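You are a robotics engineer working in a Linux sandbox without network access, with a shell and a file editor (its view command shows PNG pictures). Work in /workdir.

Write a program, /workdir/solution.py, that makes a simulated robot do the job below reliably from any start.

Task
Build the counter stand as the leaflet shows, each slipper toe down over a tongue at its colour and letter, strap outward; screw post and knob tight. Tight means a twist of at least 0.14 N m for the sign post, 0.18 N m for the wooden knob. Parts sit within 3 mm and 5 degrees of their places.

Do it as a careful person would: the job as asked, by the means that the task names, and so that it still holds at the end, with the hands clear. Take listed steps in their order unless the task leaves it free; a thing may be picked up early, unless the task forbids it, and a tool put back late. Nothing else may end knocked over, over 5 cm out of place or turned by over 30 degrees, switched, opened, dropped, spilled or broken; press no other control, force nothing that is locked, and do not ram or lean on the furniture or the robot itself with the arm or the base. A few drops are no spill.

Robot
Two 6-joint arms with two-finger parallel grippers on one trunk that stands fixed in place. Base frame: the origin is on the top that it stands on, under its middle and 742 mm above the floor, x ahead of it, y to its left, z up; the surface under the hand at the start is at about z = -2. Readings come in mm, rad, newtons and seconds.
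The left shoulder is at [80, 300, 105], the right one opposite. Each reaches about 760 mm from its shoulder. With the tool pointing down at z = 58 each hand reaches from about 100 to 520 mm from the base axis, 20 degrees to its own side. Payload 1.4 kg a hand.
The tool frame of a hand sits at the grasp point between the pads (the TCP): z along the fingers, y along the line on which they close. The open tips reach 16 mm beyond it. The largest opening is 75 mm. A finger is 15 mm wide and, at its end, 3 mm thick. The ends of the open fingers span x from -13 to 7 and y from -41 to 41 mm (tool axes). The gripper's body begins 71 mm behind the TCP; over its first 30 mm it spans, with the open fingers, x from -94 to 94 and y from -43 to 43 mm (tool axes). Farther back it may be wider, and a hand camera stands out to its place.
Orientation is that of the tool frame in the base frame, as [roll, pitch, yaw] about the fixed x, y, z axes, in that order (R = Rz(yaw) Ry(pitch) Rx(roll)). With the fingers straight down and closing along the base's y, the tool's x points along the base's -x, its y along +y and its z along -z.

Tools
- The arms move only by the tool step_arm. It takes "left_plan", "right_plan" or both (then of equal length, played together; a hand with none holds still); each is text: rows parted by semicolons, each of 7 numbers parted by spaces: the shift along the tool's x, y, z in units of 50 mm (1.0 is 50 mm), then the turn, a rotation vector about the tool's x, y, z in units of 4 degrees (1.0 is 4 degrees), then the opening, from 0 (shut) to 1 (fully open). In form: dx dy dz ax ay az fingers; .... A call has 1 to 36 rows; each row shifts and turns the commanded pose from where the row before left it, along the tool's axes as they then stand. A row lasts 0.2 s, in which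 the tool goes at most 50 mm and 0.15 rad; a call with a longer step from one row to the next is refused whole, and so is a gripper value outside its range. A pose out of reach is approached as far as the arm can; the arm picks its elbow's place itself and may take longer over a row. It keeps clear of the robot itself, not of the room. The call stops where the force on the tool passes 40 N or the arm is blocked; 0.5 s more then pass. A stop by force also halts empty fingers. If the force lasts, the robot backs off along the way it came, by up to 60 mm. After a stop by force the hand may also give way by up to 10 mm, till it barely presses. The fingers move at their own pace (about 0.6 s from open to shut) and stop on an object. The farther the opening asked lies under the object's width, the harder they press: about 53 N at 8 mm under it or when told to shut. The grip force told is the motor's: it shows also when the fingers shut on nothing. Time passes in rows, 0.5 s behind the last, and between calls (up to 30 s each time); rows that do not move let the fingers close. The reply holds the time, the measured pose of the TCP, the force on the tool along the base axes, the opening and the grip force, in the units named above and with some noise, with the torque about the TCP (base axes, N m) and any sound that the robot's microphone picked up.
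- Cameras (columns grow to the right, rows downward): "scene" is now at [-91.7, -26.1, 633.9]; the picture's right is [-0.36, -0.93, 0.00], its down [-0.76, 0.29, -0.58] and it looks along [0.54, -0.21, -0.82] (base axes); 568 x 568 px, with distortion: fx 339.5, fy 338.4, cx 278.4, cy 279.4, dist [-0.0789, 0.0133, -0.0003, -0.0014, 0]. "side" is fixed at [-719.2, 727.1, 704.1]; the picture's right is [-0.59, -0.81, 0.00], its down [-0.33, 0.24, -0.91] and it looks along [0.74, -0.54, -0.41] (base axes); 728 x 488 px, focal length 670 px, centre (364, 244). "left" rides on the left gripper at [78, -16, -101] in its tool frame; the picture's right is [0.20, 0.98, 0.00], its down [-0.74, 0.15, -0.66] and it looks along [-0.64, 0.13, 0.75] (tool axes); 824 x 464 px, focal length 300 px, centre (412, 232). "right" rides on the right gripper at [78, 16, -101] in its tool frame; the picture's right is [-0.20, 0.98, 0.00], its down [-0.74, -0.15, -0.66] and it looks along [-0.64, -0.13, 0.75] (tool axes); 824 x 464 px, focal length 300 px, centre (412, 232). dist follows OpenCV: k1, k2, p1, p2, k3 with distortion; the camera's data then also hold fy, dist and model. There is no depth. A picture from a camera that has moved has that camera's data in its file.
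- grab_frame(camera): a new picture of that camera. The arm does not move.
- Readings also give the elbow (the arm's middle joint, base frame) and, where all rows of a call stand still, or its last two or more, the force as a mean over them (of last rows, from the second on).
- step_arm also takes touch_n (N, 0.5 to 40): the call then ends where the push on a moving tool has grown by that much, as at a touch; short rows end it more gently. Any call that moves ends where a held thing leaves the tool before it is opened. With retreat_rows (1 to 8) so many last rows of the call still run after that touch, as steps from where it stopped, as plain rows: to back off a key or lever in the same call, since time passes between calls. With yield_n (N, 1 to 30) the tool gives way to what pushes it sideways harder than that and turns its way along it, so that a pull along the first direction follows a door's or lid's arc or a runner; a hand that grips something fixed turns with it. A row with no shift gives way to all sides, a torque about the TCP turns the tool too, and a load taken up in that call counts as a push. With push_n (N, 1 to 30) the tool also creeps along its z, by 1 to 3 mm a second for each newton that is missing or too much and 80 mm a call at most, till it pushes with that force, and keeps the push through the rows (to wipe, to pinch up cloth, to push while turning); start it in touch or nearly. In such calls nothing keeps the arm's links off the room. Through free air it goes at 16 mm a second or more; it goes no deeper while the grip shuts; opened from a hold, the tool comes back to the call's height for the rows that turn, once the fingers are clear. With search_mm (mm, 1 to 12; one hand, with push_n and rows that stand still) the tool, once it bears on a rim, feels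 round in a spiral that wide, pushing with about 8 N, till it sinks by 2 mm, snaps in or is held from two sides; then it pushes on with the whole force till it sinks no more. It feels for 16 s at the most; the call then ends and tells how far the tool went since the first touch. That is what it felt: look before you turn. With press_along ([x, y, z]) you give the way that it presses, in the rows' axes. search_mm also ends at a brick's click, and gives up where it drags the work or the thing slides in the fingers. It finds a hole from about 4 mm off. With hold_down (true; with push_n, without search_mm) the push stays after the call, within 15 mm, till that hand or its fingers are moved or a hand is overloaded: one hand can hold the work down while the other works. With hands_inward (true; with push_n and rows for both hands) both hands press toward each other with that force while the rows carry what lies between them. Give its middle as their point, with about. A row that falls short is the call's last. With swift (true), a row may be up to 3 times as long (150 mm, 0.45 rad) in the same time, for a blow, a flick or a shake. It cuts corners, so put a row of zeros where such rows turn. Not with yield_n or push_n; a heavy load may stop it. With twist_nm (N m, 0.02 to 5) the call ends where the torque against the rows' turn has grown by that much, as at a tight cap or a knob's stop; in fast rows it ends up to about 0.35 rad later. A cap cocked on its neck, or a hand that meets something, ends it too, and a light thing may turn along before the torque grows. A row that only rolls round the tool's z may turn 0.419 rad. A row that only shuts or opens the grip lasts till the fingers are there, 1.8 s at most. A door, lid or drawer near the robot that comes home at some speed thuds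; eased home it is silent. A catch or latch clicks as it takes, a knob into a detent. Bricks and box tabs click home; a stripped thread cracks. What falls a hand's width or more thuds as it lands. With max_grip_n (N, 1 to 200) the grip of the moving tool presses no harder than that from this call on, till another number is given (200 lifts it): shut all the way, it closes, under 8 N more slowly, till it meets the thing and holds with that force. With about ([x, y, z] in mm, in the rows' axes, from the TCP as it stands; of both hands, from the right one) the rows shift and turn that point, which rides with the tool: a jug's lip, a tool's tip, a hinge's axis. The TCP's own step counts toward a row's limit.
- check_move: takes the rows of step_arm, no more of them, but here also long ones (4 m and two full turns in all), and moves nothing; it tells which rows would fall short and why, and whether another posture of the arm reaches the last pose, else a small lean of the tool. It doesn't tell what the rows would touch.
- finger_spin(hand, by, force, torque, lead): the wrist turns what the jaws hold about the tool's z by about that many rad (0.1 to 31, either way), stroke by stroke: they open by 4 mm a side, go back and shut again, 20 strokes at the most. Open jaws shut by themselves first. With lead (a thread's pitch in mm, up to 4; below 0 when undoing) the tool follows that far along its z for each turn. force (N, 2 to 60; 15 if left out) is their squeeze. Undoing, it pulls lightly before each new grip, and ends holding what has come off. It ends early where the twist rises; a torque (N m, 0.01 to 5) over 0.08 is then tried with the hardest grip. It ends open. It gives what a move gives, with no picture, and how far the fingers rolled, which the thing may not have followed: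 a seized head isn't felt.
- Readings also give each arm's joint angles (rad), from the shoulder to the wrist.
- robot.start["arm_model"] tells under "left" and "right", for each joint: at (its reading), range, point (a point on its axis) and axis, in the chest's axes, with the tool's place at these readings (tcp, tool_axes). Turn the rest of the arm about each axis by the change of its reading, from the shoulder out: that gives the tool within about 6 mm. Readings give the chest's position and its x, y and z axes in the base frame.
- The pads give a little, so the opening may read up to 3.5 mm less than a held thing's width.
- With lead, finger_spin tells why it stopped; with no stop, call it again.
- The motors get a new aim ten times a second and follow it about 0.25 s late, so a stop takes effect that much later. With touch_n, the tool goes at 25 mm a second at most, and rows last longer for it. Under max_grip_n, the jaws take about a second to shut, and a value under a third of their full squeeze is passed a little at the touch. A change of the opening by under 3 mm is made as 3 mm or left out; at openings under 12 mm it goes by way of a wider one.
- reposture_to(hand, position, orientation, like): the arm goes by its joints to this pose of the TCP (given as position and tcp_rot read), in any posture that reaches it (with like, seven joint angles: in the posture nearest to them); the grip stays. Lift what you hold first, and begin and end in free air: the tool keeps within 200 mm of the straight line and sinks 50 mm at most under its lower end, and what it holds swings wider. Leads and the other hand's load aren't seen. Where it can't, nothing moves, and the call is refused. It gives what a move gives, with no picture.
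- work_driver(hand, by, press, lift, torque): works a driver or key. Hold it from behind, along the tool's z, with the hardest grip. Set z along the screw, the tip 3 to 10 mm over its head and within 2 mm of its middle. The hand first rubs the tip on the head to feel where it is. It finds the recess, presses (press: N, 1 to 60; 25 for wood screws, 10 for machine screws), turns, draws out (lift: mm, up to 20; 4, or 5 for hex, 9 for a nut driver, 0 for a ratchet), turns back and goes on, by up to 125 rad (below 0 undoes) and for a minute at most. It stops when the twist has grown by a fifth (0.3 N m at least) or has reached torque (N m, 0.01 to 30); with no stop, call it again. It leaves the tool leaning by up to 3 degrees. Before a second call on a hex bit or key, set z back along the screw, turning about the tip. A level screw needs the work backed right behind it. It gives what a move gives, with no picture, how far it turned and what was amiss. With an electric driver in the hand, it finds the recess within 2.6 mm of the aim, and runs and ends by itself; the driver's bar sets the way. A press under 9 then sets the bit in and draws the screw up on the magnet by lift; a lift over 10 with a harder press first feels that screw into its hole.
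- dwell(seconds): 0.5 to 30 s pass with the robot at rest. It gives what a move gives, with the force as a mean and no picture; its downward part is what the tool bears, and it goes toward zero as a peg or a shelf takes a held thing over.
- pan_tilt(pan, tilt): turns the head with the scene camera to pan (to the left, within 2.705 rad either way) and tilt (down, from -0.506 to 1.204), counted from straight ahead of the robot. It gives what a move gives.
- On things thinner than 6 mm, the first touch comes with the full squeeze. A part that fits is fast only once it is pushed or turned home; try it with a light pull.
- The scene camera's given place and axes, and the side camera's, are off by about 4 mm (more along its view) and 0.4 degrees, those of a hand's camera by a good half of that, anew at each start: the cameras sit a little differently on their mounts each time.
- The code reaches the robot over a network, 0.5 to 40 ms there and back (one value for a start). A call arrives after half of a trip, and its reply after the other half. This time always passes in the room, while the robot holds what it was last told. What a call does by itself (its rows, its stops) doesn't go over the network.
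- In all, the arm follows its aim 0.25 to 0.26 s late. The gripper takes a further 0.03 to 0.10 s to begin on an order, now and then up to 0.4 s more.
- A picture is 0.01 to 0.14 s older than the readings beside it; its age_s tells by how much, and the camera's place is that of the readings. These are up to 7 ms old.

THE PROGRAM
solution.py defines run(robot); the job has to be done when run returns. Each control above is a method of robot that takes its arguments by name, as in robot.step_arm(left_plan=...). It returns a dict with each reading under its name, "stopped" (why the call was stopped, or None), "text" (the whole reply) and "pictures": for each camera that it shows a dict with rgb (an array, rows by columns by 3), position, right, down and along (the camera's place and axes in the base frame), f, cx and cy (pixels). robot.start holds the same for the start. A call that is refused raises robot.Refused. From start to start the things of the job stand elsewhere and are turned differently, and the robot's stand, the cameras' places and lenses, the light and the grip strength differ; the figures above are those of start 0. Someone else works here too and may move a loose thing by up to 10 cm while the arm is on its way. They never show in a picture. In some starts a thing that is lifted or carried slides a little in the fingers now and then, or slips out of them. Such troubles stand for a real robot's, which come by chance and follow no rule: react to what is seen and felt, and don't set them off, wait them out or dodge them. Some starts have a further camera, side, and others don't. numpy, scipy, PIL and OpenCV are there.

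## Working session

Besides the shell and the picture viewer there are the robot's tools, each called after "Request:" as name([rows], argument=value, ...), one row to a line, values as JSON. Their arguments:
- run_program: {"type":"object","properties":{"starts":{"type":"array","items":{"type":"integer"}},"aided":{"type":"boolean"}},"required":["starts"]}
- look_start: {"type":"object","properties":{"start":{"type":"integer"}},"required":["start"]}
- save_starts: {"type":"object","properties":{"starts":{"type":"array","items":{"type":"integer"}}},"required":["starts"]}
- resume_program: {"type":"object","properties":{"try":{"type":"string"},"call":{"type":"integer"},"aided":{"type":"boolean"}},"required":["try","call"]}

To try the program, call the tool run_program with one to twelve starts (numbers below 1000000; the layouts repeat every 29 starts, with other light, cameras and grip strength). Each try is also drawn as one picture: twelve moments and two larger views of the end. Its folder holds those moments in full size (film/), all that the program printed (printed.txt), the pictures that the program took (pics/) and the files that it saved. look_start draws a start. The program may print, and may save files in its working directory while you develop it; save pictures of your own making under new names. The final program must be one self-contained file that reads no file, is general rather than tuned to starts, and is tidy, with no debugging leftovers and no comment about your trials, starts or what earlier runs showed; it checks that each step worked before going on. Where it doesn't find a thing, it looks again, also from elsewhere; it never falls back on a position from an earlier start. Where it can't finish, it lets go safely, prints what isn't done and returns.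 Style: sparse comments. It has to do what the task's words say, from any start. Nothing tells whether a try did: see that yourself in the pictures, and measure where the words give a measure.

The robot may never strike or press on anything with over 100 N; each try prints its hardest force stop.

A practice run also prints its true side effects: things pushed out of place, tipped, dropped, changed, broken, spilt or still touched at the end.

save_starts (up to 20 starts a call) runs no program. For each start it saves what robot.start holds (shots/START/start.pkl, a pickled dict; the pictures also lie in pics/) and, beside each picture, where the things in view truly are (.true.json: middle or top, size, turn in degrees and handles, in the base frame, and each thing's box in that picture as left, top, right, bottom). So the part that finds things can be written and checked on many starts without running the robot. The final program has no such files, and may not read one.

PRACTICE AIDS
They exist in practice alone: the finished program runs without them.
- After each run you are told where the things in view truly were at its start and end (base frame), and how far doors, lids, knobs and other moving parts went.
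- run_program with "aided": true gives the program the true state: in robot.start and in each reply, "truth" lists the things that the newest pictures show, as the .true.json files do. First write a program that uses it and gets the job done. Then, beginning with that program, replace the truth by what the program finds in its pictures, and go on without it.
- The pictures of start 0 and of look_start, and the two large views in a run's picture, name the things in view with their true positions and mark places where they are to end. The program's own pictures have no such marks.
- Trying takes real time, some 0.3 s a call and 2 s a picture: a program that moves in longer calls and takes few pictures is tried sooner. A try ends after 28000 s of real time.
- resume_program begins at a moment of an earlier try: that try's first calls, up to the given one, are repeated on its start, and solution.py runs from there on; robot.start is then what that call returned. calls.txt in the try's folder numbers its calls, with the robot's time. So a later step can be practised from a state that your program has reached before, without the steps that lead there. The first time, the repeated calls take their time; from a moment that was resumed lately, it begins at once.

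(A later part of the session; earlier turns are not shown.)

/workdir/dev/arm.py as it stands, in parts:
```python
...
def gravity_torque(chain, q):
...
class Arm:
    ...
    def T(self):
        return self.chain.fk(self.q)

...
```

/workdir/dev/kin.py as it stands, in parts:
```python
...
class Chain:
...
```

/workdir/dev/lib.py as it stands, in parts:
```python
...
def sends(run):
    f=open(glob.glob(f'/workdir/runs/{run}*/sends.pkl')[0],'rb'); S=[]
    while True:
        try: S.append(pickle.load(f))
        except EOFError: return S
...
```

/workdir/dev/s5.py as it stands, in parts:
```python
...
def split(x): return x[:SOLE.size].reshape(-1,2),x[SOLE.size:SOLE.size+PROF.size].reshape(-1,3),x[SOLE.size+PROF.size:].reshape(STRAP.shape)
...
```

```bash
cd /workdir/dev && cat devtools.py tboot.py t6.py lib.py lay.py s8.py s9.py f1.py
```

```text
# ---- development only ----
import pickle, os, time, traceback
_LOG = open('log.txt', 'w'); _RIG = []
def _f(x):
    if isinstance(x, np.ndarray): return np.array2string(x, precision=2, suppress_small=True, max_line_width=300).replace('  ', ' ').replace('  ', ' ')
    if isinstance(x, (float, np.floating)): return '%.2f' % x
    return str(x)
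def note(*a):
    _LOG.write('%6.1f ' % (_RIG[0].reply['time_s'] if _RIG else 0) + ' '.join(map(_f, a)) + '\n'); _LOG.flush()
class _Count:
    def __init__(s, r): s._r = r; s.n = 0; s.truth = r.start.get('truth'); s.start = r.start; s.Refused = r.Refused
    def __getattr__(s, k):
        f = getattr(s._r, k)
        def g(**a):
            s.n += 1
            r = f(**a)
            if r.get('truth'): s.truth = r['truth']
            for key in r:
                if key not in s.start and not any(w in key for w in ('mean force', 'joints allow', 'taken', 'truth')): note('   reply:', key, r[key])
            return r
        return g
_init = Rig.__init__
def _init2(self, robot):
    _init(self, _Count(robot)); _RIG[:] = [self]; os.makedirs('views', exist_ok=True); self.tag = ''
Rig.__init__ = _init2
def _record(self, view, pic, arm):
    n = view.n = self.robot.n
    p = dict(pic); p['rgb'] = cv2.imencode('.jpg', p['rgb'], [cv2.IMWRITE_JPEG_QUALITY, 98, cv2.IMWRITE_JPEG_SAMPLING_FACTOR, cv2.IMWRITE_JPEG_SAMPLING_FACTOR_444])[1]
    pickle.dump(dict(pic=p, T=view.T, cam=arm.name if arm else 'scene', base=self.cal.base(), tag=self.tag, truth=self.robot.truth, cast=arm.cast if arm else None,
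        arms={a.name: dict(T=a.T, q=a.q, mount=a.mount(), gap=a.gap) for a in self.arms},
        things={k: dict(T=t.T, grip=t.grip, hand=t.hand.name if t.hand else None, foot=getattr(t, 'foot', None)) for k, t in self.things.items()}), open('views/%04d.pkl' % n, 'wb'))
    note('  pic', n, arm.name if arm else 'scene', self.tag)
Rig.record = _record
def tget(n): return [t for t in _RIG[0].robot.truth if n in t['name']]
def tpose(t): return pose(rz(t['yaw'] * DEG), t['centre'])
def safe(f):
    def g(robot):
        try: f(robot)
        except BaseException:
            t = traceback.format_exc(); note(t); print('CRASH', t[-400:])
    return g
_send = Arm.send; _SENDS = open('sends.pkl', 'wb')
def _send2(self, aims, rest=1, **o):
    a0, r0 = self.aim.copy(), self.reading.copy()
    r = _send(self, aims, rest, **o)
    pickle.dump(dict(arm=self.name, n=self.rig.robot.n, a0=a0, r0=r0, aims=np.array(aims), aim=self.aim, reading=self.reading, F=self.force, M=self.torque, o=o, stop=r, text=self.rig.reply['text'], gap=self.gap), _SENDS); _SENDS.flush()
    return r
Arm.send = _send2
def tframe(rig): return rig.cal.base() @ inv(rig.B0)
def tfind(self, thing):
    if thing.name.startswith('tongue'): raise Trouble('lost tongue')
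    t = [t for t in self.robot.truth + self.robot.start['truth'] if thing.key in t['name']][0]
    thing.T = shifted(tpose(t), [0, 0, -t['size'][2] / 2]); thing.T[:3, 3] += self.cal.base()[:3, 3] - self.B0[:3, 3]
Rig.find = tfind
def boot(robot, B=None):
    rig = Rig(robot)
    rig.B0 = shifted(tpose(tget('base')[0]), [0, 0, 8])
    rig.cal.set_base(rig.B0, [8, 8, 4, .03])
    def add(o, key): o.key = key; rig.things[o.name] = o; rig.find(o); return o
    for c, f in PLACES:
        o = add(Slipper(c + ' ' + f, c), c + (' left' if f == 'L' else ' right')); o.foot = f; o.shape(o.model(c, f))
    add(Post(), 'post'); add(Sign(), 'stand sign'); add(Knob(), 'knob')
    ts = tget('tongue'); r = rig.things['rack'] = rack()
    r.T = pose(rz(ts[0]['yaw'] * DEG), np.mean([t['centre'] for t in ts], 0) - 66 * UP)
    for i in range(6):
        o = rig.things['tongue %d' % i] = Tongue('tongue %d' % i); o.T = r.T @ pose(p=[0, -100 + 40 * i, 5])
    o = tget('orange left')[0]['centre']
    rig.fixed['leaflet'] = [box(pose(p=[o[0] + 230, o[1] + 20, 150]), [130, 260, 160]), box(pose(p=[850, 0, 500]), [80, 2000, 600])]
    rig.fixed['block'] = [drum(rig.things['post'].T, 36, -14, 0)]
    for a in rig.arms: a.park()
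    for a in rig.arms[::-1]:
        a.fit_mount(); a.jaws(0); a.fit_mount(); rig.calibrate(a, 5)
        if a.name == 'right': a.park()
    for o in rig.things.values(): o.T = shifted(o.T, rig.cal.base()[:3, 3] - rig.B0[:3, 3])
    return rig
def look_rack(rig):
    r = rig.things['rack']; a = rig.arms[0]; ts = [rig.things['tongue %d' % i] for i in range(6)]
    q, C = a.viewpoints(at(r.T, corners([-20, -110, 20], [20, 110, 125])), 200, 350, 15, 55, count=30000)
    d = at(inv(r.T), C[:, :3, 3])
    a.take_best(q, np.linalg.norm(d, axis=1) + np.abs(d[:, 1]) + .1 * travel(q, a.q), 30); v = a.look()
    f = rig.fit(r, [v], r.T, [5, 5, 1, .1, .1, 2], (10, 6, 4, 2)); note('rack', f.share, f.x); r.T = f.T
    for i, o in enumerate(ts): o.T = r.T @ pose(p=[0, -100 + 40 * i, 5])
    for o in ts:
        F = [rig.fit(o, [v], o.T @ pose(rx(k * DEG), [0, k * .15, 0]), [.3, .4, .3, .7, .2, .3], (4, 3, 2)) for k in (-3, 0, 3)]
        f = max(F, key=lambda f: f.met); o.T = f.T; note(o.name, [round(f.share, 2) for f in F], untwist(inv(r.T) @ o.T) * [1, 1, 1, 57, 57, 57])
def observe(rig, o, goal):
    V = [a.look() for a in (o.hand, o.hand.other)]
    for v in V: rig.sight_base(v.arm, v)
    rig.in_hand(o, V)
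    e = untwist(inv(goal) @ o.place); note('  OFF', e * [1, 1, 1, 57, 57, 57]); return e
def off(o, goal): return untwist(inv(goal) @ o.place) * [1, 1, 1, 57, 57, 57]
def run(robot):
    rig = boot(robot); look_rack(rig); car = Carrier(rig)
    B = rig.cal.base()
    slots = sorted(range(6), key=lambda k: -at(B, polar(k * 60 * DEG) * 82)[0])
    for i, k in enumerate(slots):
        o = rig.things['tongue %d' % i]; rig.tag = o.name
        L = [pose(rz((k * 60 + a) * DEG), polar(k * 60 * DEG) * 82) for a in (90, -90)]
        goals = [Goal(shifted(rig.cal.base() @ l, -18 * UP), 40) for l in L]
        g, way = car.bring(o, goals); l = L[goals.index(g)]; a = o.hand
        mouth = lambda z=0: shifted(rig.cal.base() @ l, z * UP)
        tool = lambda z: mouth(z) @ inv(o.grip)
        car.travel(a, a.chain.ik(tool(20))[0])
        car.watch(a, at(mouth(), corners([-18, 0, 2], [18, 0, 70])), [o.name], a.chain.ik(np.array([tool(20), tool(-18), backed(tool(-18), way, 50)]))[0], mouth()[:3, 1])
        observe(rig, o, mouth())
        a.line(tool(6), 6)
        for t in range(5):
            a.settle(tool(2), .5, o.grip[:3, 3], 3)
            observe(rig, o, mouth())
            a.line(tool(-4), 1.5); note('  down', off(o, mouth()), a.force)
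            e = observe(rig, o, mouth())
            if e[2] < -1.5: break
            if i % 2:
                W = a.T; aim = a.motors.fk(a.aim)
                for R in (1.5, 3, 5):
                    Ts = [shifted(aim, mouth()[:3, :3] @ (polar(u) * R * min(1, u / 3, (19 - u) / 3) + [-e[0], -e[1], 0])) for u in np.linspace(1, 19, 19)]
                    a.send(a.motors.ik(np.array(Ts))[0]); note('  wiggle', R, off(o, mouth()), a.force)
                    if off(o, mouth())[2] < -1.8: break
                if off(o, mouth())[2] < -1.8: break
        else:
            note('search'); a.line(tool(-1), 1.5)
            a.send([], 3, push_n=5, search_mm=3, press_along=(a.T[:3, :3].T @ -UP).tolist()); note(rig.reply['text'][-400:]); a.anchor()
            if observe(rig, o, mouth())[2] > -1.5: return
        for z in (-12, -18, -22, -26, -30):
            a.line(tool(z), 3); note('  push', z, off(o, mouth()), a.force)
            if off(o, mouth())[2] > z + 4: break
        observe(rig, o, mouth())
        a.line(tool(off(o, mouth())[2] - .5), 3)
        car.release(o, way); rig.free_slots.remove(k)
        V = [x.look() for x in rig.arms]; f = rig.fit(o, V, o.T, [2, 2, 3, 3, 2, 2]); o.T = f.T
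        note('DONE', i, 'tries', t, f.share, off(o, mouth()), [(t['centre'], t['tilt'], t['foot_top_z']) for t in tget('tongue') if np.linalg.norm(t['centre'] - at(o.T, o.middle)) < 20])
import os,sys,pickle,glob,time
for _f in 'geo kin plan vis models parts see arm carry job'.split():
    _p=f'/workdir/dev/{_f}.py'
    if os.path.exists(_p): exec(compile(open(_p).read(),_p,'exec'))
from PIL import Image
np.set_printoptions(precision=2,suppress=True,linewidth=170)
def save(a,name='a'):
    Image.fromarray(np.clip(a,0,255).astype(np.uint8)).save(f'/workdir/v/{name}.jpg',quality=92)
def tile(ims,cols):
    h=max(i.shape[0] for i in ims);w=max(i.shape[1] for i in ims)
    M=np.zeros(((len(ims)+cols-1)//cols*h,cols*w,3),np.uint8)
    for k,i in enumerate(ims):
        if i.ndim==2: i=np.dstack([i]*3)
        M[k//cols*h:k//cols*h+i.shape[0],k%cols*w:k%cols*w+i.shape[1]]=np.clip(i,0,255)
    return M
def tget(tr,n): return [t for t in tr if n in t['name']]
def tpose(t): return pose(rz(t['yaw']*DEG),t['centre'])
def draw(v,fit=None,k=0,C=None,outline=None,T=None,S=1,img=None,col=(0,255,0)):
    im=cv2.resize(np.clip(v.rgb*np.where(v.hidden,.8,1)[...,None],0,255).astype(np.uint8),None,fx=S,fy=S,interpolation=cv2.INTER_CUBIC) if img is None else img
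    C=v.T if C is None else C
    if T is None and fit is not None: T=fit.T
    def dots(uv,c):
        for u in np.clip((uv+.5)*S-.5,-99,9999): cv2.circle(im,tuple(u.round().astype(int)),1 if S>1 else 0,c,-1)
    if outline:
        M=inv(C)@T
        for g in outline(inv(M)[:3,3]): dots(v.pixels(at(M,g[1])),col)
    if fit is not None: dots(fit.pairs[k][1],(255,0,0))
    return im
def load(run,n=None):
    f=run if n is None else glob.glob(f'/workdir/runs/{run}*/views/{n:04d}.pkl')[0]
    d=pickle.load(open(f,'rb')); d['pic']['rgb']=cv2.imdecode(d['pic']['rgb'],1)
    v=View(d['pic'],d['cast']); v.T=d['T']; v.d=d; v.n=int(f[-8:-4])
    if d['cam']!='scene':
        a=d['arms'][d['cam']]
        for h in hand_hulls(1 if d['cam']=='right' else -1,a['gap']): v.hide(at(inv(a['mount']),h))
    return v
def tagged(run,tag):
    return [f for f in sorted(glob.glob(f'/workdir/runs/{run}*/views/*.pkl')) if tag in pickle.load(open(f,'rb'))['tag']]
def sends(run):
    f=open(glob.glob(f'/workdir/runs/{run}*/sends.pkl')[0],'rb'); S=[]
    while True:
        try: S.append(pickle.load(f))
        except EOFError: return S
def plot(series,w=400,h=260,title=''):
    im=np.full((h,w,3),255,np.uint8); X=np.concatenate([s[0] for s in series]);Y=np.concatenate([s[1] for s in series])
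    x0,x1,y0,y1=X.min(),X.max()+1e-9,Y.min(),Y.max()+1e-9
    f=lambda x,y:(int(30+(x-x0)/(x1-x0)*(w-40)),int(h-18-(y-y0)/(y1-y0)*(h-36)))
    if y0<0<y1: cv2.line(im,f(x0,0),f(x1,0),(180,180,180))
    for k,s in enumerate(series):
        for x,y in zip(*s[:2]): cv2.circle(im,f(x,y),2,[(255,0,0),(0,0,255),(0,160,0),(200,120,0),(160,0,160),(0,160,160)][k%6],-1)
    for t,p in ((title,(w//3,12)),('%.3g'%y1,(0,20)),('%.3g'%y0,(0,h-20)),('%.3g'%x0,(25,h-3)),('%.3g'%x1,(w-45,h-3))): cv2.putText(im,t,p,0,.38,(0,0,0))
    return im
import json,glob,os,pickle
def truth(s):
    T={}
    for f in glob.glob(f'/workdir/shots/{s}/pics/*.true.json'):
        for t in json.load(open(f))['things']:
            T[(t['name'],tuple(t['centre']))]=t
    return sorted(T.values(),key=lambda t:(t['name'],t['centre']))
if __name__=='__main__':
  for s in sorted(map(int,os.listdir('shots'))):
    d=pickle.load(open(f'shots/{s}/start.pkl','rb'))
    print('==',s,d['left_position'],d['right_position'],d['head pan, tilt'],d['chest position'],{c:(p['rgb'].shape[:2],p['f']) for c,p in d['pictures'].items()},d['pictures']['scene']['position'])
    print('   '+'; '.join(f"{t['name'].replace('small ','').replace('-foot slipper','').replace('wooden ','').replace('stand ','')} {[int(x) for x in t['centre'][:2]]} {int(t['yaw'])}" for t in truth(s)))
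    print('   ',set((t['name'].split()[-1],tuple(t['size']),tuple(t['foot_top_z']),t['tilt']) for t in truth(s)) if s<4 else '')
from lib import *
V=[load(f) for f in tagged('007','tongue')]
class R(Rig):
    def __init__(s,B): s.cal=Calibration(); s.cal.set_base(B,[1]*4); s.things={}; s.fixed={}; s.free_slots=list(range(6))
if __name__=='__main__':
  rig=R(V[0].d['base']); tr=load('007',40).d['truth']
  E=rig.cal.base()@inv(shifted(tpose(tget(tr,'base')[0]),[0,0,8])); print(E)
  for v in V: v.balls=(np.array([[0,0,9999.]]),np.array([1.]))
  for i,t in enumerate(tget(tr,'tongue')):
    o=rig.things['t%d'%i]=Tongue('t%d'%i); o.T=E@shifted(tpose(t),[0,0,-61])
  r=rig.things['rack']=rack(); r.T=pose(o.T[:3,:3],np.mean([rig.things['t%d'%i].T[:3,3] for i in range(6)],0)-5*UP)
  for it in range(2):
   for o in rig.things.values():
    t0=time.time(); f=rig.fit(o,V,o.T,[3,3,1,3,2,2],(10,6,4,3,2)); o.T=f.T
    if it: print(o.name,f.shown,round(f.share,2),untwist(inv(r.T)@o.T)*[1,1,1,57,57,57],f.doubt,round(time.time()-t0,2))
  ims=[]
  for v in V:
    im=None
    for o in rig.things.values(): im=draw(v,outline=rig.screened(o.outline,o.T,[v],o.name,o.colour),T=o.T,img=im)
    ims.append(im)
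  save(tile(ims,2))
from lib import *
ims=[]
def LAG(c,q): return (np.array([3.8,4,3.5,6,8,6.5])+np.array([0,1.05,1.05,3,3,0])*np.abs(gravity_torque(c,q)))*1e-3
for run,arm in (('008_start18','right'),('008_start18','left'),('009_start6','left'),('009_start6','right')):
    c=Chain(arm); R=[]; q=None
    for s in sends(run):
        if s['arm']!=arm: continue
        if q is None: q=s['a0']
        for a in np.reshape(s['aims'],(-1,6)): L=LAG(c,a); q=np.clip(q,a-L,a+L)
        A,B=c.fk(q),c.fk(s['reading'])
        R.append(np.r_[s['n'],B[:3,3]-A[:3,3],rotvec(B[:3,:3]@A[:3,:3].T)*1000])
    R=np.array(R); k=np.arange(len(R))
    ims.append(plot([(k,R[:,j]) for j in (1,2,3)],800,260,run+arm+' mm')); ims.append(plot([(k,R[:,j]) for j in (4,5,6)],800,260,'mrad'))
save(tile(ims,2))
from lib import *
from lay import truth
CH=[Chain('left'),Chain('right')]
for c in CH: c.lo=c.lo+.04; c.hi=c.hi-.04
far=(np.array([[0,0,5000.]]),np.array([1.]))
def feasible(c,th,T,up,solids,floor):
    W=T@th.grasps; back=W@pose(p=[0,0,-35]); hi=W.copy(); hi[:,2,3]+=up; mid=(W+hi)/2
    q,room=c.ik(np.stack([W,back,mid,hi],1)); ok=room.min(1)>.03
    for w in np.unique(th.widths):
        i=np.flatnonzero(ok&(th.widths==w))
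        if len(i): ok[i]=Space(c,hand_balls(min(w+10,75),7),solids,far,floor).clearance(q[i].reshape(-1,6),9).reshape(-1,4).min(1)>8
    return ok
for s in [*range(12),41,*range(13,29)]:
    tr=truth(s)
    if len(tr)<16: print(s,'only',len(tr)); 
    b=tget(tr,'base')[0]; fl=b['foot_top_z'][0]; B=shifted(tpose(b),[0,0,8])
    th={}
    for i,t in enumerate(tr):
        n=t['name']
        o=Tongue('t%d'%i) if 'tongue' in n else Slipper(n.split()[1]+n.split()[2][0].upper(),n.split()[1]) if 'slipper' in n else Post() if 'post' in n else Sign() if 'sign' in n else Knob() if 'knob' in n else None
        if o: o.T=shifted(tpose(t),[0,0,-t['size'][2]/2]); th[o.name]=o
    fixed=[drum(pose(),62,-20,130),drum(pose(p=[-45,0,0]),65,130,800),drum(B,125,-28,0)]
    def sol(o): return fixed+[x for p in th.values() if p is not o for x in p.solids(p.T)]
    def code(o,G,up):
        pk=[feasible(c,o,o.T,30,sol(o),fl) for c in CH]; pl=[np.any([feasible(c,o,g,up,sol(o),fl) for g in G],0) for c in CH]
        if o.name=='sign': pl=[p&(o.widths==20) for p in pl]
        d=sum((a&b).sum() for a,b in zip(pk,pl))
        return (d,'%d'%d if d else 'NOPICK' if not np.any(pk) else 'NOPLACE' if not np.any(pl) else 'H' if (pk[0].any() and pl[1].any()) or (pk[1].any() and pl[0].any()) else 'HH',int(np.sum(pl)))
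    out=[]; left=[o for o in th.values() if isinstance(o,Tongue)]
    slots=sorted(range(6),key=lambda k:-at(B,polar(k*60*DEG)*82)[0])
    for k in slots:
        if not left: break
        G=[B@pose(rz((k*60+a)*DEG),polar(k*60*DEG)*82-22*UP) for a in (90,-90)]
        o=min(left,key=lambda o:o.T[0,3]); c=code(o,G,45); out.append(c[1]); o.T=G[0]; left.remove(o)
    out.append('|')
    for k in (4,5,0,1,2,3):
        o=th.get(''.join(PLACES[k]))
        if not o: out.append('?'); continue
        G=B@pose(axes(polar(k*60*DEG),-UP),polar(k*60*DEG)*62+80.5*UP); c=code(o,[G],112); out.append(c[1]+'(%d)'%c[2]); o.T=G
    out.append('|')
    for n,z,up in (('post',8,20),('sign',190,68),('knob',246,12)):
        o=th.get(n)
        if not o: out.append('?'); continue
        G=[B@pose(rz(a*DEG),[0,0,z]) for a in range(0,360,30)]; out.append(code(o,G,up)[1])
        if n=='sign': out.append('/'+code(o,G[::6],up)[1])
        o.T=G[0]
    print(s,b['centre'][:2],' '.join(out),flush=True)
```

View /workdir/start0/pics/000_scene.png

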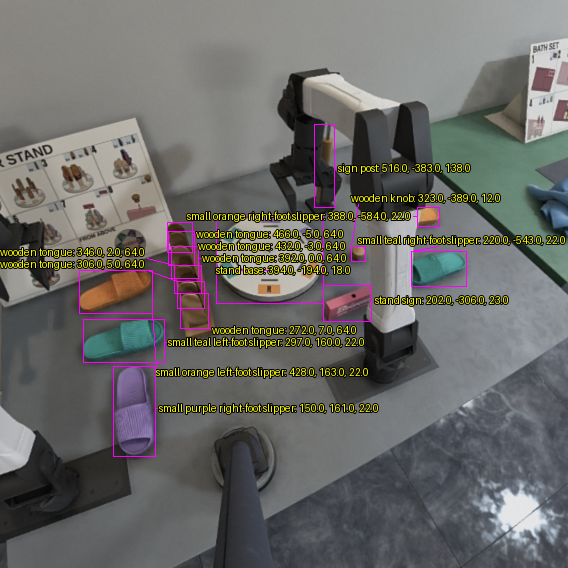

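View /workdir/start0/pics/000_side.png

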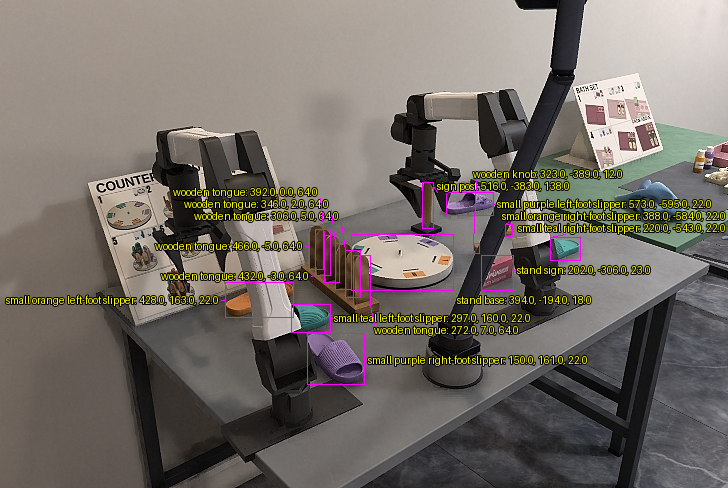

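```bash
cd /workdir/dev && ls ../runs ../runs/009_start6 && cat > s9.py <<'EOF'
from lib import *
def LAG(c,q): return (np.array([3.8,4,3.5,6,8,6.5])+np.array([0,1.05,1.05,3,3,0])*np.abs(gravity_torque(c,q)))*1e-3
for run in sorted(glob.glob('/workdir/runs/*/sends.pkl')):
  run=run.split('/')[3]
  for arm in ('left','right'):
    c=Chain(arm); R=[]
    for s in sends(run):
        if s['arm']!=arm or s['stop'] or s['o']: continue
        q=s['r0']
        for a in np.reshape(s['aims'],(-1,6)): L=LAG(c,a)*1.3; q0=q; q=np.clip(q,a-L,a+L)
        if not len(s['aims']): continue
        sg=np.where(np.abs(np.abs(q-a)-L)<.15*L,np.sign(a-q),0)
        R.append([sg,gravity_torque(c,a),(s['reading']-s['aim'])*1000])
    R=np.array(R)
    if len(R)<12: continue
    print(run,arm,len(R))
    for j in range(6):
        k=R[:,0,j]!=0; sg,t,y=R[k,0,j],R[k,1,j],R[k,2,j]
        A=np.c_[-sg,-sg*np.abs(t),t,sg*0+1]
        w=np.ones(len(y))
        for it in range(5):
            x=np.linalg.solve(A.T@(A*w[:,None])+np.eye(4)*.01,A.T@(y*w)); r=y-A@x; w=1/(1+(r/4)**2)
        print('  j',j,k.sum(),x,'tau',t.min().round(2),t.max().round(2),'mad',(1.48*np.median(np.abs(r))).round(2))
EOF
python3 s9.py
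```

```text
../runs:
003_start0
004_start17
005_start17
005_start4
005_start6
006_start18
006_start20
007_start18
008_start18
008_start20
009_start6

../runs/009_start6:
calls.txt
film
film.png
log.txt
pics
printed.txt
sends.pkl
solution.py
views
008_start18 left 62
  j 0 62 [ 3.76  0.    0.   -0.7 ] tau 0.0 0.0 mad 3.61
  j 1 62 [ 3.01  0.84 -0.55  4.62] tau 0.62 10.37 mad 2.69
  j 2 62 [-5.55  2.58 -0.28  2.9 ] tau 3.77 6.32 mad 2.32
  j 3 62 [ 6.48  0.91 -0.01 -2.04] tau -0.65 1.62 mad 3.68
  j 4 47 [7.31 6.72 1.23 0.71] tau -0.6 0.47 mad 2.61
  j 5 62 [  4.57  -1.57 -35.68   0.58] tau -0.02 0.02 mad 3.98
008_start18 right 56
  j 0 56 [ 3.81  0.    0.   -0.65] tau 0.0 0.0 mad 1.81
  j 1 55 [ 4.23  1.15  0.21 -1.4 ] tau 0.49 13.81 mad 2.81
  j 2 56 [-4.06  2.19  0.62 -1.86] tau 3.82 6.63 mad 3.62
  j 3 56 [9.29 0.14 0.76 1.67] tau -0.53 1.69 mad 4.6
  j 4 56 [8.01 2.23 3.28 1.02] tau -0.65 0.64 mad 2.84
  j 5 56 [ 7.18  2.71  9.78 -0.17] tau -0.02 0.02 mad 2.57
008_start20 right 54
  j 0 54 [ 6.98  0.    0.   32.36] tau 0.0 0.0 mad 44.83
  j 1 54 [ 7.74  3.5   4.28 -3.  ] tau -0.64 12.98 mad 21.65
  j 2 54 [ 23.7   -5.57 -35.77 143.02] tau 2.81 6.51 mad 35.11
  j 3 53 [-3.8  19.34 38.89  5.88] tau -0.97 1.56 mad 37.74
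  j 4 53 [26.54 21.78 12.25 17.11] tau -0.62 0.45 mad 27.23
  j 5 54 [14.71  1.51 -2.64 12.37] tau -0.02 0.02 mad 23.38
009_start6 left 80
  j 0 73 [3.35 0.   0.   0.08] tau 0.0 0.0 mad 2.52
  j 1 74 [ 8.53  0.7   0.   -4.62] tau 0.57 10.88 mad 4.75
  j 2 76 [ -2.83   2.41   3.68 -14.77] tau 4.09 6.41 mad 5.66
  j 3 76 [12.31  0.43  3.31 -2.67] tau -0.63 1.54 mad 5.83
  j 4 59 [7.02 7.11 2.74 1.98] tau -0.58 0.44 mad 3.93
  j 5 66 [ 8.53 -2.52 -7.8   0.06] tau -0.01 0.01 mad 2.95
009_start6 right 43
  j 0 41 [ 3.23  0.    0.   -2.4 ] tau 0.0 0.0 mad 2.1
  j 1 37 [2.54 1.52 0.16 1.54] tau 0.55 13.12 mad 3.5
  j 2 43 [-7.33  2.62  3.07 -9.11] tau 4.09 6.74 mad 6.89
  j 3 43 [ 3.71  4.58  0.22 -8.54] tau 0.42 1.73 mad 5.96
  j 4 37 [ 5.17 18.39 -9.61  0.86] tau -0.63 0.5 mad 2.64
  j 5 38 [ 7.56  8.39  2.86 -1.07] tau -0.02 0.02 mad 2.01
```

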